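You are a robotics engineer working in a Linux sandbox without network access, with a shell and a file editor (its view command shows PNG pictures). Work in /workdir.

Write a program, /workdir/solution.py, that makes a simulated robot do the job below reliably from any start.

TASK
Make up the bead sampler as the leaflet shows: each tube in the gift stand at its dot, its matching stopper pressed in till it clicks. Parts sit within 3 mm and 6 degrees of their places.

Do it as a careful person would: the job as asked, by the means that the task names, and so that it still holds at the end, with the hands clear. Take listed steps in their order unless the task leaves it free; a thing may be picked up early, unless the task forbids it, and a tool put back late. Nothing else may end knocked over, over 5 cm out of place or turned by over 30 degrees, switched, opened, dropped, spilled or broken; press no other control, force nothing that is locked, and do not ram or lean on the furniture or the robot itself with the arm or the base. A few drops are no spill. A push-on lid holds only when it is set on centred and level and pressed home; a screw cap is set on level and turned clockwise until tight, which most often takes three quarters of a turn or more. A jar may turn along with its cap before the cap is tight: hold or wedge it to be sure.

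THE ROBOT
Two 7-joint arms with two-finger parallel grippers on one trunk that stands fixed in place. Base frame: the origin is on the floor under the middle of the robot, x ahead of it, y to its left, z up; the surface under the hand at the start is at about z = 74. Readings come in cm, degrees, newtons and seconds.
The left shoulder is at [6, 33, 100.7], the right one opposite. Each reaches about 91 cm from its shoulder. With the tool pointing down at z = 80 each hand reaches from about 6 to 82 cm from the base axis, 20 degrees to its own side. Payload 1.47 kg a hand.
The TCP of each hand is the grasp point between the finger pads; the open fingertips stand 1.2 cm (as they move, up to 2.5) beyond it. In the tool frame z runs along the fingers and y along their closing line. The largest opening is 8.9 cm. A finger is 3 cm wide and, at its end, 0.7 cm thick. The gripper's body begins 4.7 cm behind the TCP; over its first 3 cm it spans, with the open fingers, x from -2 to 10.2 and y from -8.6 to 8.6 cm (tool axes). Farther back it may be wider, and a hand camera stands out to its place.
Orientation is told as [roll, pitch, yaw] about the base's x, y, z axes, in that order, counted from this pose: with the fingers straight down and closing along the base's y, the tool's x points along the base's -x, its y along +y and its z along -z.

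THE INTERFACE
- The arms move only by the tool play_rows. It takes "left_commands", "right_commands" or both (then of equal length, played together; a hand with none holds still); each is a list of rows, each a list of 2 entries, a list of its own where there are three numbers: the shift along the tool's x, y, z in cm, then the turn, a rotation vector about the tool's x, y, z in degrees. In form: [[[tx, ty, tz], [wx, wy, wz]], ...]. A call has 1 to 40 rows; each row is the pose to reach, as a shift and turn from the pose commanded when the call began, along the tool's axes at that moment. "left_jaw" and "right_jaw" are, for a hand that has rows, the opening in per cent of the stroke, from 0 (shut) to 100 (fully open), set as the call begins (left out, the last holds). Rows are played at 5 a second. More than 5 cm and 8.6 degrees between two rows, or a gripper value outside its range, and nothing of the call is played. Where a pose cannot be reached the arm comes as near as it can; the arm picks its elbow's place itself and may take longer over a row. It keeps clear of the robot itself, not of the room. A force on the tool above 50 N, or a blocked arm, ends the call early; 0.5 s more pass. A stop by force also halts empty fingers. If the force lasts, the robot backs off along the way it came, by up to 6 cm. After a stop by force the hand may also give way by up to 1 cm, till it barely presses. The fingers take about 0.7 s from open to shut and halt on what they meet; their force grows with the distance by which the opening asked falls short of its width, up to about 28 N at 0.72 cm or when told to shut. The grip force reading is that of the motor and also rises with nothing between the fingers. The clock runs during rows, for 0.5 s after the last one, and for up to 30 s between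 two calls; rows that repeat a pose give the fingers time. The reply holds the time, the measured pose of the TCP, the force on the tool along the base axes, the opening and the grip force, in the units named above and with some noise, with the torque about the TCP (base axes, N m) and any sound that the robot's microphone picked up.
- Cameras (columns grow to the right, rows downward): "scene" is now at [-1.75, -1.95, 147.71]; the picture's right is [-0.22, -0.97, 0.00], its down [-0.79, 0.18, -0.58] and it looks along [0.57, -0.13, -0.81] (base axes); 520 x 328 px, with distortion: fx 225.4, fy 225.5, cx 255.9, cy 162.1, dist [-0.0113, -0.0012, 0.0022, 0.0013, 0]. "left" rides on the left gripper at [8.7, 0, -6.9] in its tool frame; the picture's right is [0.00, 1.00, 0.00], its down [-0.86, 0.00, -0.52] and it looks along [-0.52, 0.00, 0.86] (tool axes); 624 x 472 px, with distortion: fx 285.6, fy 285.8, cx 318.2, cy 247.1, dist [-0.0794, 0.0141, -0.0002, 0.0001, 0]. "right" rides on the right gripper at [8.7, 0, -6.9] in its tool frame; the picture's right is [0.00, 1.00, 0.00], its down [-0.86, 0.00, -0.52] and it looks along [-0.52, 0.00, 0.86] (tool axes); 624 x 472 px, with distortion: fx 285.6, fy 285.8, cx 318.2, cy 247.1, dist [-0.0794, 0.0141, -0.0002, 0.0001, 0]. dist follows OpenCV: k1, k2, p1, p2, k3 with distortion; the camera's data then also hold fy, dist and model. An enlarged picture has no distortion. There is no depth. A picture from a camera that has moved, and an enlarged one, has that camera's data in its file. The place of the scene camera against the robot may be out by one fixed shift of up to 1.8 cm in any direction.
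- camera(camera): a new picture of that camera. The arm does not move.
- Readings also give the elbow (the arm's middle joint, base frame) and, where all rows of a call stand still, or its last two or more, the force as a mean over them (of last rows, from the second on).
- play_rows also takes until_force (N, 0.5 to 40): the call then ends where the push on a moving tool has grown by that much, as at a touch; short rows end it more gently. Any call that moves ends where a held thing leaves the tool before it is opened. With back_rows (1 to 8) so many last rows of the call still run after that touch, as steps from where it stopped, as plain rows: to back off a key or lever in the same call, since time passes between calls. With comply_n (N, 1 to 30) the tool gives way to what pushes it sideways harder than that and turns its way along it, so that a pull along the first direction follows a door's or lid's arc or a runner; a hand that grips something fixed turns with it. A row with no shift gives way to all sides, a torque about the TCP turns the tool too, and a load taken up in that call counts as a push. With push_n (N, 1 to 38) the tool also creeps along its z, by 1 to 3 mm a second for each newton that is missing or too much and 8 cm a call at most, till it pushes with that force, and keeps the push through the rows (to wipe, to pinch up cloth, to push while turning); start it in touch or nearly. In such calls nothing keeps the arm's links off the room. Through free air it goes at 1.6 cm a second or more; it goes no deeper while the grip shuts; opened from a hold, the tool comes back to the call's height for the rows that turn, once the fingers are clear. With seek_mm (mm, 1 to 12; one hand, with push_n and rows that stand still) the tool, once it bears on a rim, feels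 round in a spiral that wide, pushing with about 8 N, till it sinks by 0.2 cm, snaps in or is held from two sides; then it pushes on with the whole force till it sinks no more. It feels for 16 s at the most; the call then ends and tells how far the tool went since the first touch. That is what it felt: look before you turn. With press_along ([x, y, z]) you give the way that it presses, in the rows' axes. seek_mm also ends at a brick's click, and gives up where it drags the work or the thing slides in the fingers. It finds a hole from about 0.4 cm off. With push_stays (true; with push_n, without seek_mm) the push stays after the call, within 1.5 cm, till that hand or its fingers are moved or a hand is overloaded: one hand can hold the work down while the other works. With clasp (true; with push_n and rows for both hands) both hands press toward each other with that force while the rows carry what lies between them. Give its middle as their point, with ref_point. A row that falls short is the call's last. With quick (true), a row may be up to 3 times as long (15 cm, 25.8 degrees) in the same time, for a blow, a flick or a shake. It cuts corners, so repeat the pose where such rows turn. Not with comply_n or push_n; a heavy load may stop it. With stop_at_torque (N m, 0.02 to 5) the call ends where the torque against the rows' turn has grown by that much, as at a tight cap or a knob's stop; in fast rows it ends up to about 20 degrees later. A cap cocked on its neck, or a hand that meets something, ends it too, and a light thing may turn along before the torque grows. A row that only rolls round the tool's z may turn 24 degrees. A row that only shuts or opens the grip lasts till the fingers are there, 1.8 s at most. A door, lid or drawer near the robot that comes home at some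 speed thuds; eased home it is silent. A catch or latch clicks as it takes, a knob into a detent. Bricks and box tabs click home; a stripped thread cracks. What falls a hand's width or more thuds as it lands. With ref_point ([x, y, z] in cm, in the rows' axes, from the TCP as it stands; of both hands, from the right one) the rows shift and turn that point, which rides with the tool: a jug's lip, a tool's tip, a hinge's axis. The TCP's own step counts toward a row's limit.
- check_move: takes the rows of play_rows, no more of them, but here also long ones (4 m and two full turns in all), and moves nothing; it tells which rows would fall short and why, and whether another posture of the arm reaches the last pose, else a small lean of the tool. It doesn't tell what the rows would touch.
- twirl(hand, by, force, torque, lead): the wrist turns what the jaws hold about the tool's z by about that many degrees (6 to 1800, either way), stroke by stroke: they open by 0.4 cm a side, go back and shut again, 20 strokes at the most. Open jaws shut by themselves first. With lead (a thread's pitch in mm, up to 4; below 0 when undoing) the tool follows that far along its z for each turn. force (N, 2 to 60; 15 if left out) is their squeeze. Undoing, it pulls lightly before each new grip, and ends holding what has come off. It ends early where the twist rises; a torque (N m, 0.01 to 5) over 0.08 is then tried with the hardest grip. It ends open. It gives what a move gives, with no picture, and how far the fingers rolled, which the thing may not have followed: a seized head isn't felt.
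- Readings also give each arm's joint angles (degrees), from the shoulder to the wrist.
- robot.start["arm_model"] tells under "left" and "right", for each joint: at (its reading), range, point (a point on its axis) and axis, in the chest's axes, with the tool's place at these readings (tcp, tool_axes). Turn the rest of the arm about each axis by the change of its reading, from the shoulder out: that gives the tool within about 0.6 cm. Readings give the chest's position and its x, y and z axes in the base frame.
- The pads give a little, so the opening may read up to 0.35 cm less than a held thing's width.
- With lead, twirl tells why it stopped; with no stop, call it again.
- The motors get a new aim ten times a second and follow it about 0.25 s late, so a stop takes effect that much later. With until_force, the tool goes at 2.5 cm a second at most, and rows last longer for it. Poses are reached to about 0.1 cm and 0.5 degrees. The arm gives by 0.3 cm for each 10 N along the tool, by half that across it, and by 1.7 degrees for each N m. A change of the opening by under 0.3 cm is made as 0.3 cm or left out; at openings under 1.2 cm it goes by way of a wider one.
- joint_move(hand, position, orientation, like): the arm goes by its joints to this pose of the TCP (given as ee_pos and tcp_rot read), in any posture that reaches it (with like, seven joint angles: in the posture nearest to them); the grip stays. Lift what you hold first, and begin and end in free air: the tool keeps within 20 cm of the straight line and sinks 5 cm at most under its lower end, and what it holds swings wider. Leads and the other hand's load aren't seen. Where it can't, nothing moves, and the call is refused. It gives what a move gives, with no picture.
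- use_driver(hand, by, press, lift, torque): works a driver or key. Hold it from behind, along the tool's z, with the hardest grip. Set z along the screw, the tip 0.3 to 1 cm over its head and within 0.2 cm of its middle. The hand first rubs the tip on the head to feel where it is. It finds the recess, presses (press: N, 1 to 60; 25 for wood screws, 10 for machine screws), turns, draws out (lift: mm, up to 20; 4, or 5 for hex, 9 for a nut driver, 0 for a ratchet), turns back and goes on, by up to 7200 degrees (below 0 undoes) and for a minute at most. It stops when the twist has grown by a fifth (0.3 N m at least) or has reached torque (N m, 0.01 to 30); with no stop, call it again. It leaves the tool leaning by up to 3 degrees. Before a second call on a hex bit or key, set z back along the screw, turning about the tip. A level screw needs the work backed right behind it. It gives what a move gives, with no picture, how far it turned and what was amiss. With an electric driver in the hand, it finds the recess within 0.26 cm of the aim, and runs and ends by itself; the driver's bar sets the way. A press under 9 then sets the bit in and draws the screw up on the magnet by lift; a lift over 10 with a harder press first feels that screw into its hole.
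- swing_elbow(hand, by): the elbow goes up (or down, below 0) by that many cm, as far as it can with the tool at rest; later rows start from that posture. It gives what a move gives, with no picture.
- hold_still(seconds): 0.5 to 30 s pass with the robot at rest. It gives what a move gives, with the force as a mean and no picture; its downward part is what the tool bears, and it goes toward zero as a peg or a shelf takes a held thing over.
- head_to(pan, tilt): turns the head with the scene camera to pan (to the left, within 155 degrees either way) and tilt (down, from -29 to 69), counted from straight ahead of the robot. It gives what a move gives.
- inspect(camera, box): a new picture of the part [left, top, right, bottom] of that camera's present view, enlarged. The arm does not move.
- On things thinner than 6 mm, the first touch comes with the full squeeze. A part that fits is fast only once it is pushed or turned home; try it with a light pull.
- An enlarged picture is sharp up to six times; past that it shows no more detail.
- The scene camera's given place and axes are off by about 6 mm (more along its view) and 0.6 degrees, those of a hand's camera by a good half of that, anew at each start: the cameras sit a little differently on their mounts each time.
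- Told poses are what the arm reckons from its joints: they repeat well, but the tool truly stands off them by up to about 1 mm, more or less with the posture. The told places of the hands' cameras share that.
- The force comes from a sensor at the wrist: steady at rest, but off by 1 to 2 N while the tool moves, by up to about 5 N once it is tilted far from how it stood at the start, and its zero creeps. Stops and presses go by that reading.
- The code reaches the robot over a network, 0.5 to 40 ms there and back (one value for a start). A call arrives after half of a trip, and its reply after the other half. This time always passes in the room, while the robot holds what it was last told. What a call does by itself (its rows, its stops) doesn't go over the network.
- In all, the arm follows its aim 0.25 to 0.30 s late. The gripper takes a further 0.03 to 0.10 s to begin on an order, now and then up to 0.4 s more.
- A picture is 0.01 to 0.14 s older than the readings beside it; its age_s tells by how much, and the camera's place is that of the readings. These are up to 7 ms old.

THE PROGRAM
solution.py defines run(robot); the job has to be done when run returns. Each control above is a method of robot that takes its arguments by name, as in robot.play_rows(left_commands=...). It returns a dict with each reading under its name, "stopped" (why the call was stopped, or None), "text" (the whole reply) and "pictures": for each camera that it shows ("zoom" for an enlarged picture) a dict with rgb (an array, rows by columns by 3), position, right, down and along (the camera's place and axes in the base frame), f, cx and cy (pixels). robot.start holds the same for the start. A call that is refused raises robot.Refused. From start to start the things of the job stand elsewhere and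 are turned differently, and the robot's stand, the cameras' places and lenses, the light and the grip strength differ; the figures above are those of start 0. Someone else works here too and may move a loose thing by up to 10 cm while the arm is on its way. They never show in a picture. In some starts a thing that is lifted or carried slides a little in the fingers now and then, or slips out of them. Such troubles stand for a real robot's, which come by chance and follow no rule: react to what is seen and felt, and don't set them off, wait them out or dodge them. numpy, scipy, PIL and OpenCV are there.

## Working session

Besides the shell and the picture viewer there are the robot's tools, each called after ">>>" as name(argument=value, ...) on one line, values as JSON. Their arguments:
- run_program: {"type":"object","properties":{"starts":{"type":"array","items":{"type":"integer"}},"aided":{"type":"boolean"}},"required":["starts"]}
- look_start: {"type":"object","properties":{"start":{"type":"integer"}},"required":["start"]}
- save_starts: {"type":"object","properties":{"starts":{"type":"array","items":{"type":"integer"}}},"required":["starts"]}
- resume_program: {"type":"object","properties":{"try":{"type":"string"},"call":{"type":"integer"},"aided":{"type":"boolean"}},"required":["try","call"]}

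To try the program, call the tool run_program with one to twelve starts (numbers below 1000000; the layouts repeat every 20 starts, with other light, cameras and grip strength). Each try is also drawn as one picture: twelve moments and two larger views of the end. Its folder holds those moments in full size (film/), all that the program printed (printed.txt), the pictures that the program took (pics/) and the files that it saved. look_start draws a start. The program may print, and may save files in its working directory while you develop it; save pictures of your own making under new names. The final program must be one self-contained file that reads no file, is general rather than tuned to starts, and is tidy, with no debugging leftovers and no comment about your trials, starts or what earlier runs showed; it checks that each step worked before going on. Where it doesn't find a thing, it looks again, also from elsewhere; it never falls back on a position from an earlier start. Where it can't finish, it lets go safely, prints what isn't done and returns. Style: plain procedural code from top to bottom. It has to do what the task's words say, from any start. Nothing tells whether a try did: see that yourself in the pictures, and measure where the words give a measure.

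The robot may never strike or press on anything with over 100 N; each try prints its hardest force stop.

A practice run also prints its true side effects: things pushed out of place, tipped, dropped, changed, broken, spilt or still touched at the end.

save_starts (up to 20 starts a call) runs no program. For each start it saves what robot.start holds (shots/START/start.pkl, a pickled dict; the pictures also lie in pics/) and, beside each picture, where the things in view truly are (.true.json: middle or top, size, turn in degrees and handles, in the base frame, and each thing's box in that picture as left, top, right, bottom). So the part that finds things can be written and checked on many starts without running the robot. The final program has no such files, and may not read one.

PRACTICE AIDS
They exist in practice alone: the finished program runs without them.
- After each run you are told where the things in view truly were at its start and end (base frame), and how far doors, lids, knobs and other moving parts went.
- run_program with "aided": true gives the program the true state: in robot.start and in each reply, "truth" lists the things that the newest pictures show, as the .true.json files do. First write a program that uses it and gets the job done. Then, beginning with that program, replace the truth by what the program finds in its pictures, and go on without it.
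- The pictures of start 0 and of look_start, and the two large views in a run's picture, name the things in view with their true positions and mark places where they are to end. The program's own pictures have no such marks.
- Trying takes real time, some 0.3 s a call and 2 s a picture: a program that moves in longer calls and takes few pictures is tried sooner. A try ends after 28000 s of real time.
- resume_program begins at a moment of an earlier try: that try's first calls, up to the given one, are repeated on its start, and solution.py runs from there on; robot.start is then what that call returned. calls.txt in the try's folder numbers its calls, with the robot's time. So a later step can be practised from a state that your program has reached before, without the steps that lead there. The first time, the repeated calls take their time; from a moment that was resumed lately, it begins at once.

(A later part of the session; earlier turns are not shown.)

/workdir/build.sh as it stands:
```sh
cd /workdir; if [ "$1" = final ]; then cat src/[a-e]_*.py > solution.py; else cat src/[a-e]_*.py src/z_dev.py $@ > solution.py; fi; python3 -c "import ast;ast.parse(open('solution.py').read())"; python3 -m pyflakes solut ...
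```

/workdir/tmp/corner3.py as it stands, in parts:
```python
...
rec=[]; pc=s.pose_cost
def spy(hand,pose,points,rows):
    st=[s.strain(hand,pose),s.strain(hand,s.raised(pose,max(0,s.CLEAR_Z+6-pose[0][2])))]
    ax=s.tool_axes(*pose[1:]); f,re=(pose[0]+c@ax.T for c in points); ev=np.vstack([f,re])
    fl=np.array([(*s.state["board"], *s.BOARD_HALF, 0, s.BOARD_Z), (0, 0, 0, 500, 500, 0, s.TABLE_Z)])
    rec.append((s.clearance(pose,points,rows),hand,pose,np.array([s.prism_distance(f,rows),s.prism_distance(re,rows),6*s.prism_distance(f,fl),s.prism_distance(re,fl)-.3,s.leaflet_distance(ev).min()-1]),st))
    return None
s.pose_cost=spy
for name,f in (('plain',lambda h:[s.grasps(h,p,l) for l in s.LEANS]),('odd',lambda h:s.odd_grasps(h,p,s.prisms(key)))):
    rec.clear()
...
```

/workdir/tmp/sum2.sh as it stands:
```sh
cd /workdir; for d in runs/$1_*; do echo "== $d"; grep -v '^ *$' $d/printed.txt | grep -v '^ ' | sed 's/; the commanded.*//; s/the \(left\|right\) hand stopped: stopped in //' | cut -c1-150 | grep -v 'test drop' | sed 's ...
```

```bash
cd /workdir; grep -B1 "touched something" runs/069_start722/printed.txt | grep lower; sh tmp/sum2.sh 070; grep -A8 "DROP ('stopper', 'blue')" runs/070_start743/printed.txt | cut -c1-170; grep "plan_to_shift (\|blue stopper.*TRUE (\[6" runs/070_start743/printed.txt | cut -c1-170 | head -30;  ls runs/070_start743/pics | grep png | sort -n | tail -6 | tr '\n' ' '
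```

```text
  #274 445s lower True [0.04 0.01 0.58] F[ 1.1 -0.3  0.6] [0.0]
  #290 483s lower True [ 0.02 -0.    0.57] F[0.8 0.2 0.7] [0.0]
  #304 519s lower True [0.04 0.02 0.5 ] F[0.6 0.3 0.3] [0.0]
  #372 640s lower True [0.06 0.02 0.6 ] F[0.4 0.  0.5] [0.0]
== runs/070_start725
 1 d:yellow tube; 1 d:red stopper; 1 d:yellow stopper; 1 bead sampler is made up.; 1 least elbow room (9.9, 160); 1 cpu 123 mem 461;
== runs/070_start740
 1 d:blue tube; 1 red stopper: it is no longer where it was.; 1 d:yellow stopper; 1 d:green stopper; 1 bead sampler is made up.; 1 least elbow room (13.8, 401); 1 cpu 174 mem 529;
== runs/070_start743
 1 d:blue tube; 1 d:yellow tube; 1 red stopper: row 15 (right hand): the held thing left the tool; 1 Trouble: play_rows was refused: row 1 steps farther than a row can; nothing moved.; 1 d:blue stopper; 12 blue stopper: no hand has a clear way to it.; 1 Not done: blue stopper.; 1 least elbow room (6.5, 652); 1 cpu 346 mem 461;
== runs/070_start747
 1 d:blue tube; 1 blue tube: row 4 (left hand): the held thing left the tool; 1 d:orange tube; 1 d:red stopper; 1 red stopper: it is not between the fingers.; 1 d:green stopper; 1 d:blue stopper; 1 bead sampler is made up.; 1 least elbow room (12.2, 595); 1 cpu 188 mem 513;
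== runs/070_start751
 1 d:blue tube; 1 d:green tube; 1 d:red tube; 1 d:orange stopper; 1 d:green stopper; 1 bead sampler is made up.; 1 least elbow room (8.5, 345); 1 cpu 142 mem 459;
== runs/070_start755
 1 d:green tube; 1 d:red tube; 1 red stopper: it is not between the fingers.; 1 d:green stopper; 1 bead sampler is made up.; 1 least elbow room (13.8, 442); 1 cpu 116 mem 465;
DROP ('stopper', 'blue') [ 47.98 -10.94  88.69]
The blue stopper: test drop.
  #457 757s closest_fit blue stopper [ 47.93 -10.46  82.48] ax[0. 0. 1.] o0.64 t0.07 m0.20 [7.8]
  #457 757s look_into blue stopper [ 47.93 -10.46  82.48] ax[0. 0. 1.] o0.64 t0.07 m0.20 TRUE ([61.2, -7.4, 75.4], 75) [8.0]
  #465 776s search_views blue stopper [61.16 -7.38 74.67] ax[0. 0. 1.] o0.72 t0.81 m0.80 [0.7]
  #471 787s look_into blue stopper [61.18 -7.49 75.31] ax[-0.1   0.96  0.27] o0.78 t0.97 m0.98 TRUE ([61.2, -7.4, 75.4], 75) [4.1]
  #471 787s plan_to_seat None [0.8]
  #471 787s plan_to_turn None [1.6]
  #471 787s plan_to_shift None [2.2]
  #457 757s look_into blue stopper [ 47.93 -10.46  82.48] ax[0. 0. 1.] o0.64 t0.07 m0.20 TRUE ([61.2, -7.4, 75.4], 75) [8.0]
  #471 787s look_into blue stopper [61.18 -7.49 75.31] ax[-0.1   0.96  0.27] o0.78 t0.97 m0.98 TRUE ([61.2, -7.4, 75.4], 75) [4.1]
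  #477 806s look_into blue stopper [61.1  -7.42 75.47] ax[-0.08  0.96  0.28] o0.78 t0.97 m0.99 TRUE ([61.2, -7.4, 75.4], 75) [3.7]
  #487 830s look_into blue stopper [61.14 -7.45 75.35] ax[-0.09  0.96  0.27] o0.78 t0.97 m0.99 TRUE ([61.2, -7.4, 75.4], 75) [3.8]
  #502 866s look_into blue stopper [ 63.88 -35.98  75.12] ax[0. 0. 1.] o0.10 t0.00 m0.00 TRUE ([61.2, -7.4, 75.4], 75) [2.8]
  #510 884s look_into blue stopper [ 72.97 -34.36  75.46] ax[0. 0. 1.] o0.12 t0.00 m0.00 TRUE ([61.2, -7.4, 75.4], 75) [2.8]
  #534 930s look_into blue stopper [ 48.15 -10.44  81.2 ] ax[-0.06  1.    0.03] o0.42 t0.06 m0.09 TRUE ([61.2, -7.4, 75.4], 75) [4.1]
  #559 972s look_into blue stopper [ 74.05 -37.36  74.69] ax[0. 0. 1.] o0.07 t0.00 m0.00 TRUE ([61.2, -7.4, 75.4], 75) [3.0]
  #563 982s look_into blue stopper [61.14 -7.48 75.29] ax[-0.09  0.96  0.27] o0.79 t0.97 m1.01 TRUE ([61.2, -7.4, 75.4], 75) [0.6]
  #573 1002s look_into blue stopper [61.19 -7.53 75.19] ax[-0.09  0.96  0.27] o0.78 t0.98 m0.98 TRUE ([61.2, -7.4, 75.4], 75) [3.7]
  #579 1020s look_into blue stopper [61.14 -7.46 75.32] ax[-0.09  0.96  0.27] o0.78 t0.98 m0.99 TRUE ([61.2, -7.4, 75.4], 75) [3.8]
  #585 1039s look_into blue stopper [61.1  -7.41 75.46] ax[-0.09  0.96  0.27] o0.79 t0.97 m1.00 TRUE ([61.2, -7.4, 75.4], 75) [3.9]
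  #604 1081s look_into blue stopper [ 66.5  -36.73  76.01] ax[0. 0. 1.] o0.10 t0.00 m0.00 TRUE ([61.2, -7.4, 75.4], 75) [2.8]
  #612 1105s look_into blue stopper [ 74.19 -36.42  74.23] ax[0. 0. 1.] o0.15 t0.00 m0.00 TRUE ([61.2, -7.4, 75.4], 75) [2.9]
  #616 1123s look_into blue stopper [ 44.71 -10.94  76.84] ax[ 0.17 -0.77 -0.61] o0.33 t0.27 m0.12 TRUE ([61.2, -7.4, 75.4], 75) [3.3]
  #649 1182s look_into blue stopper [ 76.6  -33.78  75.03] ax[0. 0. 1.] o0.16 t0.00 m0.00 TRUE ([61.2, -7.4, 75.4], 75) [3.1]
  #662 1202s look_into blue stopper [61.13 -7.44 75.4 ] ax[-0.09  0.96  0.27] o0.78 t0.97 m0.99 TRUE ([61.2, -7.4, 75.4], 75) [4.2]
  #672 1228s look_into blue stopper [61.17 -7.49 75.31] ax[-0.08  0.96  0.27] o0.79 t0.97 m1.00 TRUE ([61.2, -7.4, 75.4], 75) [4.2]
  #678 1246s look_into blue stopper [61.2  -7.5  75.23] ax[-0.09  0.96  0.28] o0.78 t0.97 m0.98 TRUE ([61.2, -7.4, 75.4], 75) [3.9]
  #684 1265s look_into blue stopper [61.14 -7.46 75.35] ax[-0.09  0.96  0.27] o0.79 t0.98 m1.00 TRUE ([61.2, -7.4, 75.4], 75) [3.9]
  #707 1317s look_into blue stopper [ 73.25 -34.35  75.  ] ax[0. 0. 1.] o0.12 t0.00 m0.00 TRUE ([61.2, -7.4, 75.4], 75) [2.8]
  #711 1331s look_into blue stopper [ 47.66 -12.56  79.64] ax[-0.01  0.19  0.98] o0.37 t0.10 m0.09 TRUE ([61.2, -7.4, 75.4], 75) [3.8]
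  #735 1374s look_into blue stopper [ 47.31 -10.23  78.9 ] ax[ 0.71 -0.33  0.63] o0.52 t0.11 m0.18 TRUE ([61.2, -7.4, 75.4], 75) [3.6]
  #760 1416s look_into blue stopper [ 76.18 -38.98  74.99] ax[0. 0. 1.] o0.05 t0.00 m0.00 TRUE ([61.2, -7.4, 75.4], 75) [2.6]
  #764 1424s look_into blue stopper [61.12 -7.44 75.38] ax[-0.08  0.96  0.28] o0.79 t0.97 m1.00 TRUE ([61.2, -7.4, 75.4], 75) [0.6]
813_left.png 815_left.png 820_zoom.png 822_zoom.png 824_zoom.png 826_zoom.png 
```

```bash
cd /workdir; sh build.sh final; sed -i 's/s.odd_grasps(h,p,s.prisms(key))/s.odd_grasps(h,p)/; /--- brush/,$d; s/def spy(hand,pose,points,rows):/def spy(hand,pose,points,rows,*a,**k):/' tmp/corner3.py; python3 tmp/corner3.py 070_start743 473 stopper blue | tail -18 | sed 's/np.float64//g; s/\(\.[0-9][0-9]\)[0-9]*/\1/g' | cut -c1-200; grep -B8 -A6 "was refused" runs/070_start743/printed.txt | cut -c1-420
```

```text
  plain 554
    -3.41 left [61.04 -6.15 77.46] 276 -15.0 [ 6.37  4.54 -3.25  3.17 -3.41] [0.0, 0.0]
    -3.41 left [61.04 -6.15 77.46] 96 15.0 [ 6.37  4.54 -3.25  3.17 -3.41] [0.0, 0.0]
    -3.41 right [61.04 -6.15 77.46] -84 -15.0 [ 6.37  4.54 -3.25  3.17 -3.41] [0.0, 0.0]
    -3.41 left [61.04 -6.15 77.46] 276 -15.0 [ 6.37  4.54 -3.25  3.17 -3.41] [0.0, 0.0]
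    -3.41 left [61.04 -6.15 77.46] 96 15.0 [ 6.37  4.54 -3.25  3.17 -3.41] [0.0, 0.0]
    -3.41 right [61.04 -6.15 77.46] -84 -15.0 [ 6.37  4.54 -3.25  3.17 -3.41] [0.0, 0.0]
    -3.41 right [61.04 -6.15 77.46] -264 15.0 [ 6.37  4.54 -3.25  3.17 -3.41] [0.0, 0.0]
    -3.41 left [61.08 -6.49 77.55] 276 -15.0 [ 6.4   4.62 -2.71  3.26 -3.41] [0.0, 0.0]
  odd 4620
    -0.59 left [60.41 -7.57 77.65] 546 50.0 [ 6.67 -0.59  3.4   2.19 -0.55] [None, None]
    -0.59 right [60.41 -7.57 77.65] 546 50.0 [ 6.67 -0.59  3.4   2.19 -0.55] [None, None]
    -0.59 left [60.41 -7.57 77.65] 186 50.0 [ 6.67 -0.59  3.4   2.19 -0.55] [(0.37), 0.0]
    -0.59 left [60.41 -7.57 77.65] 186 50.0 [ 6.67 -0.59  3.4   2.19 -0.55] [(0.37), 0.0]
    -0.61 left [60.29 -7.58 77.3 ] 186 40.0 [ 6.56 -0.29  0.6   2.19 -0.61] [0.0, 0.0]
    -0.72 left [60.28 -7.58 77.5 ] 186 50.0 [ 6.52 -0.72  2.4   2.03 -0.47] [(0.38), 0.0]
    -0.79 right [60.11 -7.01 77.48] -204 60.0 [ 5.68 -0.74  0.4   1.25 -0.79] [(1.11), (0.23)]
    -0.86 right [60.02 -6.97 77.31] -204 60.0 [ 5.58 -0.86 -0.64  1.07 -0.76] [(1.12), (0.23)]
  #282 496s lower False [ 0.01 -0.04 -0.05] F[ 0.1 -0.1 -0.3] [0.0]
  #283 496s refit pick_up red stopper [41.52  0.48 76.28] ax[-0. -0. -1.] o0.88 t0.88 m1.10 [0.1]
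  #285 500s lower False [ 0.01 -0.05 -0.  ] F[ 0.1 -0.3  0.2] [0.0]
  #286 500s fit_hold [ -0.06   1.75 169.8 ] -> [ -0.05   1.7  169.17] y0.08 o0.89 [0.2]
  #290 516s lower False [-0.01  0.02  0.1 ] F[ 0.3 -0.1 -0.2] [0.0]
  #291 516s fit_hold [ -0.06   1.75 169.8 ] -> [ -0.12   1.72 168.61] y0.08 o0.83 [0.2]
  #293 519s lower True [-0.07 -0.07  1.42] F[0.5 0.3 0.5] [0.0]
      #296 MOVE ([ 38.29 -19.81  83.77], 194.87, 60.70) [ 79.9  42.9  -4.3  91.8 -64.8  69.2 130.1] -> ['([ 38.29 -19.81  90.  ], 194.87, 60.70)', '([ 38.29 -19.81  90.  ], 194.87, 0.00)', '([ 30.  42. 104.], 90.00, 0.00)', '([ 30.  42. 104.], 90.00, 0.00)'] got ([ 38.26 -19.79  87.92], 194.73, 60.80) [   0.2   60.8 -165.1] [ 80.   38.2  -4.1  92.8 -64.1  70.9 126.9] [ 10.21  11.2  120.5 ] 
Trouble: play_rows was refused: row 1 steps farther than a row can; nothing moved.
  #302 534s look_into red stopper [ 38.85 -19.71  76.38] ax[0.93 0.24 0.27] o0.76 t0.98 m0.96 TRUE ([38.9, -19.7, 76.4], 74) [4.1]
  #303 534s plan_to_seat (right, ([ 40.09 -19.39  78.31], -165.71, -25.00), ([47.97  4.89 85.4 ], -90.00, 49.28)) [1.0]
  #304 534s plan_to_turn (right, ([ 40.09 -19.39  78.31], -165.71, -25.00), ([37.48 -6.37 78.25], -75.00, 49.28)) [1.9]
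  #306 548s lower False [ 0.04 -0.01  0.01] F[-1.1 -0.2 -0.5] [0.0]
  #307 548s refit pick_up red stopper [ 38.7  -19.72  76.39] ax[0.92 0.25 0.28] o0.77 t0.98 m0.98 [0.1]
  #309 552s lower False [0.   0.01 0.02] F[-0.7 -0.3 -0.8] [0.0]
```

View /workdir/runs/070_start743/pics/826_zoom.png

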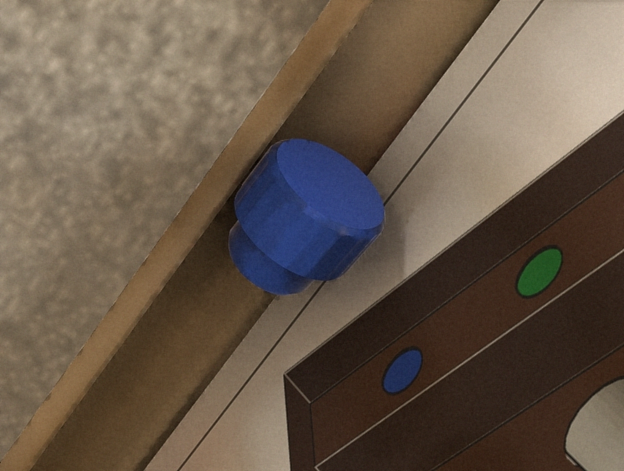

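```bash
cd /workdir; sh build.sh final; python3 tmp/lint.py; wc solution.py; ls; ls tmp | head -80
```

```text
unused run
undefined set()
1916 lines
 1915 11188 89098 solution.py
build.sh
lib0.py
pics
runs
shots
solution.py
src
start0
tmp
a.png
b.png
brief.sh
c1.py
c1_0.txt
c1_1.txt
c2.py
c2_0.txt
c2_1.txt
c3.py
c3_0.txt
c3_1.txt
c_see_old.py
cal.pkl
chroma.py
coarse.py
corner.py
corner2.py
corner3.py
drop.py
ds.py
e1.py
e10.py
e11.py
e12.py
e13.py
e14.py
e15.py
e16.py
e17.py
e2.py
e3.py
e4.py
e5.py
e6.py
e7.py
e8.py
e9.py
ed.py
elb.py
exp1.py
final_042.py
final_049.py
final_061.py
geo.py
held.pkl
ikm.py
inc.py
j3.py
jx.py
leaf.py
lint.py
lows.py
m0.png
m2.png
m4.png
m6.png
m8.png
mkres.py
mont.py
nat.txt
o1.txt
o2.txt
off.py
pair.py
paths.py
pic.py
push.py
px.pkl
rep.py
res.py
rims.py
rims2.py
room53.png
s725.py
slips.py
src_021
src_029
src_033
src_042
```

```bash
cd /workdir; sed -n 1,420p solution.py
```

```text
"""Bead sampler: five tubes into the gift stand at their dots, then a stopper into each.

Lengths are in cm and angles in degrees. A tool pose is (position, heading, lean): the
closing line is always level, and a positive lean lifts the hand's camera. A part is a
dict with its kind, colour, centre and axis (from its foot to its top).
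"""
import itertools

import cv2
import numpy as np
from scipy.ndimage import gaussian_filter
from scipy.optimize import least_squares
from scipy.spatial.transform import Rotation

COLOURS = ("red", "orange", "yellow", "green", "blue")
SIDE = {"left": 1, "right": -1}
UP = np.array([0.0, 0.0, 1.0])

# The table and the tube holders, in the frame of the board.
TABLE_Z = 74.0
TABLE_SPAN = ((-22.0, 34.0), (-60.0, 60.0))
BOARD_Z = TABLE_Z + 1.2
BOARD_HALF = (15.0, 34.0)
HOLDERS = ((6.5, 18.0), (6.5, 23.5), (6.5, 29.0), (-2.0, 20.75), (-2.0, 26.25))
HOLDER_Z = BOARD_Z + 2.4

# The stand, in its own frame: x from the dots to the holes, y along the row.
STAND_Z = BOARD_Z + 3.6
HOLE_FLOOR_Z = BOARD_Z + 0.8
ROW = 4.2 * np.arange(2.0, -3.0, -1.0)
HOLE_X, HOLE_RADIUS = 0.4, 1.18
DOT_X, DOT_Z, DOT_RADIUS = -2.8, BOARD_Z + 1.42, 0.7

# The parts, along their axes from their centres.
HALF = {"tube": 3.75, "stopper": 1.05}
WIDTH = {"tube": 2.2, "stopper": 2.4}
GRIP_AT = {"tube": 2.4, "stopper": 0.45}
MOUTH_Z = HOLE_FLOOR_Z + 2 * HALF["tube"]
SEAT_Z = {"tube": HOLE_FLOOR_Z + HALF["tube"], "stopper": MOUTH_Z + 0.15}

# Their outlines. Rims: height, radius, and the slopes of the normals of the faces that meet there.
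# Walls and coloured bodies: from, to, radius.
RIMS = {"tube": ((3.75, 1.11, 0, 90), (3.75, 0.92, 90, 180), (3.46, 1.11, -90, 0), (3.46, 0.92, 180, 270),
                 (-3.65, 1.06, -90, 0), (-3.52, 0.89, -90, 0)),
        "stopper": ((1.05, 1.1, 45, 90), (0.92, 1.19, 0, 45), (-0.15, 1.2, -90, 0), (-1.05, 0.77, -90, -25))}
WALLS = {"tube": ((-3.65, 3.46, 1.08),), "stopper": ((-0.15, 0.92, 1.2), (-0.85, -0.15, 0.88))}
BODIES = {"tube": ((-3.52, 2.0, 0.9),), "stopper": ((-0.15, 1.0, 1.19), (-1.03, -0.15, 0.84))}
COLLAR = (3.46, 3.75, 1.11)

LEAFLET_HALF, LEAFLET_HEIGHT, LEAFLET_SLOPE = 21.0, 26.5, 0.36
WALL_ASIDE = 56.0
# In the frame of the board: where the right elbow meets the wall (y), and the shelf on that wall (x, y).
ELBOW_AT_WALL, ELBOW_AT_SHELF = -49.0, (-68.0, -34.0)
LEAST_ROOM, AMPLE_ROOM = 2.0, 5.0

# Per colour: its range of hues, and its least saturation and brightness. The dots are as the stoppers.
HUES = {"tube": {"red": (-28, 8, 0.18, 0.15), "orange": (11, 29, 0.28, 0.42), "yellow": (43, 70, 0.24, 0.4),
                 "green": (105, 165, 0.1, 0.1), "blue": (205, 250, 0.12, 0.1)},
        "stopper": {"red": (-14, 9, 0.42, 0.1), "orange": (17, 39, 0.44, 0.25), "yellow": (45, 80, 0.42, 0.25),
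                    "green": (105, 165, 0.36, 0.07), "blue": (205, 250, 0.42, 0.07)}}
EDGE_SEEN = 0.1
CLEAR_SIGHTING = {"tube": 0.33, "stopper": 0.58}

# The arms.
UPPER_ARM, FOREARM, FOREARM_KINK, WRIST_OFFSET, FLANGE_BACK = 29.8, 35.1, 12.0, 7.6, 24.7
STROKE = 8.9
STILL = [[[0, 0, 0], [0, 0, 0]]]
CLEAR_Z = MOUTH_Z + 3.5
PARK = {"left": (30.0, 42.0, 104.0), "right": (48.0, -42.0, 110.0)}

LEANS = np.arange(-35.0, 66.0, 5.0)
TOPPLING = 108.0
# A hand that leans more than this aims less well, and its fingers may catch the tube under a stopper.
SEATING_LEAN = {"tube": 32.0, "stopper": 17.0}
# Where on the pads a part may be held (the tool's x and z), and what speaks against it.
PAD_SPOTS = {"tube": ((0, 1.2, 0), (0, 1.6, 0.4), (0, 2.0, 0.8), (0.5, 1.6, 1.0), (-0.5, 1.6, 1.0), (0.6, 2.0, 1.5),
                      (-0.6, 2.0, 1.5)),
             "stopper": ((0, 1.8, 0), (0, 2.0, 0.2), (0, 2.2, 0.5), (0.35, 2.2, 0.9), (-0.35, 2.2, 0.9),
                         (0.7, 2.2, 1.5), (-0.7, 2.2, 1.5), (0.7, 1.8, 1.5), (-0.7, 1.8, 1.5))}
# Looks over a hand's half of the board: ahead of its middle, to the hand's side, heading.
SURVEY = ((-6, 6, 20), (-8, 24, 25), (-2, 20, 80), (-4, 32, 130))
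WIDER_SURVEY = ((-2, 42, 70), (-18, 36, 30), (-20, 12, 20), (6, 10, 100))
# Shifts of the aim (length, azimuth), where a part lands on the rim of its opening.
NUDGES = ([(0.0, 0), (0.08, 180)] + [(0.16, azimuth) for azimuth in (120, 240, 0, 180, 60, 300)]
          + [(0.3, azimuth) for azimuth in (150, 270, 30, 210, 90, 330)])

state = {}


class Trouble(Exception):
    """A step did not work out; the caller looks again and retries."""


def attempt(step, *arguments, **options):
    """Runs a step whose failure must not end the job; gives its result, or None."""
    try:
        return step(*arguments, **options)
    except Trouble as trouble:
        print(f"Trouble: {trouble}.")
        return None


# ---------------------------------------------------------------- moving

def turn(axis, degrees):
    return Rotation.from_euler(axis, degrees, degrees=True).as_matrix()


def unit(vector):
    return vector / np.linalg.norm(vector)


def tool_axes(heading, lean):
    return turn("z", heading) @ np.diag([-1.0, 1.0, -1.0]) @ turn("y", lean)


def call(name, **arguments):
    """Runs one control and keeps its readings; an arm that touched the room ends the step."""
    try:
        reply = getattr(state["robot"], name)(**arguments)
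    except state["robot"].Refused as refusal:
        raise Trouble(f"{name} was refused: {refusal}")
    if "left_ee_pos" in reply:
        state["reading"] = reply
    for line in reply["text"].splitlines():
        if "leant on" in line:
            raise Trouble(line)
    return reply


def read(hand, name):
    return np.array(state["reading"][f"{hand}_{name}"], float)


def tool_frame(hand):
    return read(hand, "ee_pos"), turn("xyz", read(hand, "tcp_rot")) @ tool_axes(0, 0)


def tool_pose(hand):
    """The measured pose, with the heading counted as the wrist is really wound."""
    position, axes = tool_frame(hand)
    heading = np.degrees(np.arctan2(-axes[0, 1], axes[1, 1]))
    wound = bearing(hand, position) + SIDE[hand] * (read(hand, "joint angles")[6] + 180)
    heading += 360 * round((wound - heading) / 360)
    return position, heading, np.degrees(np.arctan2(axes[2, 0], -axes[2, 2]))


def shoulder(hand):
    return np.array(state["robot"].start["arm_model"][hand]["point"][0]) + state["reading"]["chest position"]


def bearing(hand, position):
    away = position - shoulder(hand)
    return np.degrees(np.arctan2(away[1], away[0]))


def raised(pose, height):
    return pose[0] + height * UP, pose[1], pose[2]


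def between(start, end, step, turn_step):
    """Evenly spaced poses after start, up to end."""
    swing = np.hypot(end[1] - start[1], end[2] - start[2])
    count = int(max(np.linalg.norm(end[0] - start[0]) / step, swing / turn_step)) + 1
    return [tuple(a + (b - a) * k / count for a, b in zip(start, end)) for k in range(1, count + 1)]


def as_rows(hand, poses):
    """The poses as rows; a turn goes on counting past half a circle."""
    position, axes = tool_frame(hand)
    rows, last = [], np.zeros(3)
    for pose in poses:
        spin = Rotation.from_matrix(axes.T @ tool_axes(*pose[1:])).as_rotvec(degrees=True)
        last = min(spin, spin - 360 * unit(spin + 1e-9), key=lambda option: np.linalg.norm(option - last))
        rows.append([(axes.T @ (pose[0] - position)).tolist(), last.tolist()])
    return rows


def play(hand, rows, gap=None, **options):
    if gap is not None:
        options[f"{hand}_jaw"] = min(100.0, 100.0 * gap / STROKE)
    return call("play_rows", **{f"{hand}_commands": rows}, **options)


def arm_at(hand, angles):
    """The joints' axes, a point on each, and the tool's frame, at these joint angles."""
    model = state["robot"].start["arm_model"][hand]
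    turned, shift, axes, points = np.eye(3), np.array(state["reading"]["chest position"]), [], []
    for axis, point, angle in zip(np.array(model["axis"]), np.array(model["point"]), angles - model["at"]):
        axes.append(turned @ axis)
        points.append(turned @ point + shift)
        turned = turned @ Rotation.from_rotvec(angle * axis, degrees=True).as_matrix()
        shift = points[-1] - turned @ point
    return np.array(axes), np.array(points), turned @ model["tcp"] + shift, turned @ np.transpose(model["tool_axes"])


def elbow_room(elbow):
    ahead, aside = elbow[:2] - state["board"][:2]
    return min(aside - ELBOW_AT_WALL, max(ahead - ELBOW_AT_SHELF[0], aside - ELBOW_AT_SHELF[1]))


def is_wound_up(angles):
    """Whether the shoulder's two rolling joints have turned far against each other."""
    return abs(angles[0] - angles[2]) > 160


def elbow_rooms(hand, poses):
    """The room that the elbow is sure to have at each of the poses.

    The arm turns its joints as little as it can; once it is wound up, it strays from that."""
    angles, doubt, rooms = read(hand, "joint angles"), 0.0, []
    for pose in poses:
        for _ in range(3):
            axes, points, position, tool = arm_at(hand, angles)
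            jacobian = np.hstack([np.cross(axes, position - points) / 100, axes]).T
            miss = np.r_[(pose[0] - position) / 100, Rotation.from_matrix(tool_axes(*pose[1:]) @ tool.T).as_rotvec()]
            angles = angles + np.degrees(jacobian.T @ np.linalg.solve(jacobian @ jacobian.T + 1e-4 * np.eye(6), miss))
        doubt += 1.0 * is_wound_up(angles)
        rooms.append(elbow_room(points[3]) - doubt)
    return np.array(rooms)


def safe_stretch(hand, poses):
    """The first of the poses, as far as the elbow has ample room; where that runs out, the elbow is raised."""
    rooms = elbow_rooms(hand, poses)
    if rooms[0] < AMPLE_ROOM:
        attempt(call, "swing_elbow", hand=hand, by=15)
        rooms = elbow_rooms(hand, poses)
        if rooms[0] < min(LEAST_ROOM, elbow_room(read(hand, "elbow")) - 0.3):
            raise Trouble(f"the {hand} elbow would come too near the wall")
    return poses[:max(1, np.sum(np.minimum.accumulate(rooms) >= AMPLE_ROOM))]


def move(hand, *goals, gap=None, step=3.5):
    """Moves through free air by way of the goals and checks that the hand got there."""
    for way in (goals, goals[-1:]):
        poses = []
        for start, end in zip((tool_pose(hand),) + way, way):
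            poses += between(start, end, step, 7.5)
        while poses:
            chunk = safe_stretch(hand, poses[:22])
            poses = poses[len(chunk):]
            reply = play(hand, as_rows(hand, chunk + chunk[-1:]), gap)
            if reply["stopped"]:
                raise Trouble(f"the {hand} hand stopped: {reply['stopped']}")
        position, heading, lean = tool_pose(hand)
        miss = np.linalg.norm(position - goals[-1][0])
        if miss < 0.6 and np.hypot(heading - goals[-1][1], lean - goals[-1][2]) < 3:
            return
        if miss > 3:
            break
    raise Trouble(f"the {hand} hand fell short of its pose")


def lower(hand, goal, force, step=0.25):
    """Moves gently to the goal; tells whether a touch ended the move."""
    poses = between(tool_pose(hand), goal, step, 2.0)
    for first in range(0, len(poses), 39):
        chunk = poses[first:first + 39]
        if play(hand, as_rows(hand, chunk + chunk[-1:]), until_force=force)["stopped"]:
            return True
    return False


def retreat(gap):
    """How far the fingertips draw back as they open to that gap."""
    return 1.3 * (max(0.0, gap - 2.6) / (STROKE - 2.6)) ** 2


def set_fingers(hand, gap):
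    play(hand, STILL * 4, gap)
    return float(read(hand, "finger_gap"))


def route(hand, start, end, hang=0.0):
    """The easiest way from one pose to another, high over all parts; hang is a load's reach below the TCP.

    It keeps the hand from the wall, and the wrist from the shoulder, where the elbow would swing out."""
    first, last = (raised(pose, max(0.0, CLEAR_Z + max(hang, 3.0) - pose[0][2])) for pose in (start, end))
    middle = [(a + b) / 2 for a, b in zip(first, last)]
    ways = [[first, last], [first, (middle[0] + (12.0, 0.0, 0.0), *middle[1:]), last]]
    for most in (25.0, 0.0):
        righted = [(*pose[:2], np.clip(pose[2], -most, most)) for pose in (first, last)]
        ways += [[first, righted[0], last], [first, righted[1], last], [first, *righted, last]]
    points, rows = hand_points(STROKE), np.array(fixtures())

    def effort(way):
        poses = [pose for leg in zip(way, way[1:]) for pose in between(*leg, 12.0, 15.0)]
        strains = [strain(hand, pose) for pose in poses]
        cramp = ramp(min(arm_posture(hand, pose)[0] for pose in poses), 34.0, 22.0)
        squeeze = 6 * ramp(min(clearance(pose, points, rows) for pose in poses), 0.25, -0.5)
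        worst = max(3.0 if value is None else value for value in strains)
        return worst + strains.count(None) + cramp + squeeze + 0.15 * len(way)

    return min(ways, key=effort) + [end]


def can_follow(hand, goals):
    """Asks the robot whether the arm gets through these poses from where it is."""
    poses = []
    for start, end in zip([tool_pose(hand)] + goals, goals):
        poses += between(start, end, 60.0, 50.0)
    try:
        return "would fall short" not in call("check_move", **{f"{hand}_commands": as_rows(hand, poses)})["text"]
    except Trouble:
        return False


def raise_elbow(hand):
    """Raises an elbow that has crept outward, if the hand is clear of the parts."""
    if abs(read(hand, "joint angles")[2]) > 35 and read(hand, "ee_pos")[2] > CLEAR_Z:
        attempt(call, "swing_elbow", hand=hand, by=15)


def lift(hand, height):
    """Lifts the tool straight up to that height, however it is turned."""
    position, axes = tool_frame(hand)
    if position[2] < height - 0.5:
        shifts = np.linspace(0, height - position[2], int((height - position[2]) / 2.5) + 2)[1:, None] * (UP @ axes)
        reply = play(hand, [[shift, [0, 0, 0]] for shift in shifts.tolist()])
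        if reply["stopped"]:
            raise Trouble(f"the {hand} hand stopped: {reply['stopped']}")


def park(hand):
    """Takes the hand out of the way, into a posture with the elbow high and away from the wall and its shelf."""
    position, heading, hang = np.array(PARK[hand]), SIDE[hand] * 90.0, hang_of(state["held"])
    if state["busy"] == hand:
        raise_elbow(hand)
        attempt(move, hand, *route(hand, tool_pose(hand), (position, heading, 0.0), hang))
    lift(hand, CLEAR_Z + 7.5 + hang)
    raise_elbow(hand)
    towards = -SIDE[hand] * bearing(hand, position)
    reply = call("joint_move", hand=hand, position=position.tolist(), orientation=[0.0, 0.0, heading],
                 like=[towards, -40.0, 0.0, 145.0, 0.0, 75.0, towards - 90.0])
    if reply["stopped"]:
        raise Trouble(f"the {hand} hand stopped: {reply['stopped']}")
    if not state["held"]:
        state["busy"] = None


def take_turn(hand):
    """Only one hand is over the board at a time; an arm that is wound up starts afresh."""
    if state["busy"] and (state["busy"] != hand or is_wound_up(read(hand, "joint angles"))):
        attempt(park, state["busy"])
    state["busy"] = hand
    raise_elbow(hand)


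def travel(hand, goal, gap=None, hang=0.0):
    """Goes to the goal high over all parts, and feels its way down to it; notes where something is in the way."""
    take_turn(hand)
    way = route(hand, tool_pose(hand), goal, hang)[:-1]
    move(hand, *way, gap=gap)
    if way[-1][0][2] > goal[0][2] and lower(hand, goal, 5.0, 0.5):
        state["blocked"].append(goal[0])
        raise Trouble("the hand touched something on its way down")


# ---------------------------------------------------------------- pictures

def mount_corrected(position, axes, error):
    """A camera's place and axes (right, down, along) with its mounting error taken out."""
    return position + error[:3] @ axes, Rotation.from_rotvec(error[3:], degrees=True).as_matrix() @ axes


def make_view(camera, picture):
    """A picture without distortion, with its camera's data and a mask that leaves out the fingers."""
    f, cx, cy = picture["f"], picture["cx"], picture["cy"]
    rgb = np.ascontiguousarray(picture["rgb"], np.uint8)
    if "dist" in picture:
        lens = np.array([[f, 0, cx], [0, picture["fy"], cy], [0, 0, 1]])
        rgb = cv2.undistort(rgb, lens, np.asarray(picture["dist"], float), None,
                            np.array([[f, 0, cx], [0, f, cy], [0, 0, 1]]))
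    told = np.array(picture["position"], float), np.array([picture[k] for k in ("right", "down", "along")], float)
    view = {"camera": camera, "rgb": rgb, "told": told, "f": f, "middle": np.array([cx, cy])}
    view["position"], view["axes"] = mount_corrected(*told, state["mount"][camera])
    view["free"] = np.ones(rgb.shape[:2], np.float32)
    if camera in SIDE:
        view["tool"] = position, axes = tool_frame(camera)
        gap = float(read(camera, "finger_gap"))
        inner, back = gap / 2, retreat(gap)
        for side in (1, -1):
            for ys, zs in (((inner, inner + 1.4), (-1.6, 2.6)), ((inner - 0.5, inner + 5.2), (-4.0, -1.6))):
                corners = box_points((-1.6, 1.6), ys, zs, 99) * (1, side, 1) - (0, 0, back)
                pixels = project(view, position + corners @ axes.T).clip(-9000, 9000).astype(np.int32)
                cv2.fillConvexPoly(view["free"], cv2.convexHull(pixels), 0)
    return view


def look(camera):
    return make_view(camera, call("camera", camera=camera)["pictures"][camera])


def look_closely(hand, points, margin):
    """An enlarged picture of these points, with that margin around them."""
    lens = state["robot"].start["pictures"][hand]
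    position, axes = tool_frame(hand)
    whole = {"position": position + axes @ state["lens"][hand][0], "axes": state["lens"][hand][1] @ axes.T,
             "f": lens["f"], "middle": np.array([lens["cx"], lens["cy"]])}
    points = np.atleast_2d(points)
    pixels = project(whole, np.vstack([points + step * whole["axes"][k] for k in (0, 1) for step in (-margin, margin)]))
    size = np.array(lens["rgb"].shape[1::-1], float)
    half = size / 2 * np.clip((np.ptp(pixels, axis=0) / size).max(), 0.2, 0.95)
    middle = np.clip((pixels.min(0) + pixels.max(0)) / 2, half, size - half)
    box = [int(value) for value in (*(middle - half), *(middle + half))]
    return make_view(hand, call("inspect", camera=hand, box=box)["pictures"]["zoom"])


def project(view, points):
    seen = (points - view["position"]) @ view["axes"].T
    return view["middle"] + view["f"] * seen[..., :2] / seen[..., 2:].clip(0.5)


def sample(image, pixels):
    """The image's values at pixels of any shape; zero outside the picture."""
    flat = pixels.reshape(-1, 2).astype(np.float32)
    grid = np.resize(flat, (-(-len(flat) // 1024), 1024, 2))
    values = cv2.remap(image, grid, None, cv2.INTER_LINEAR).reshape(-1, *image.shape[2:])
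    return values[:len(flat)].reshape(*pixels.shape[:-1], *image.shape[2:])
```

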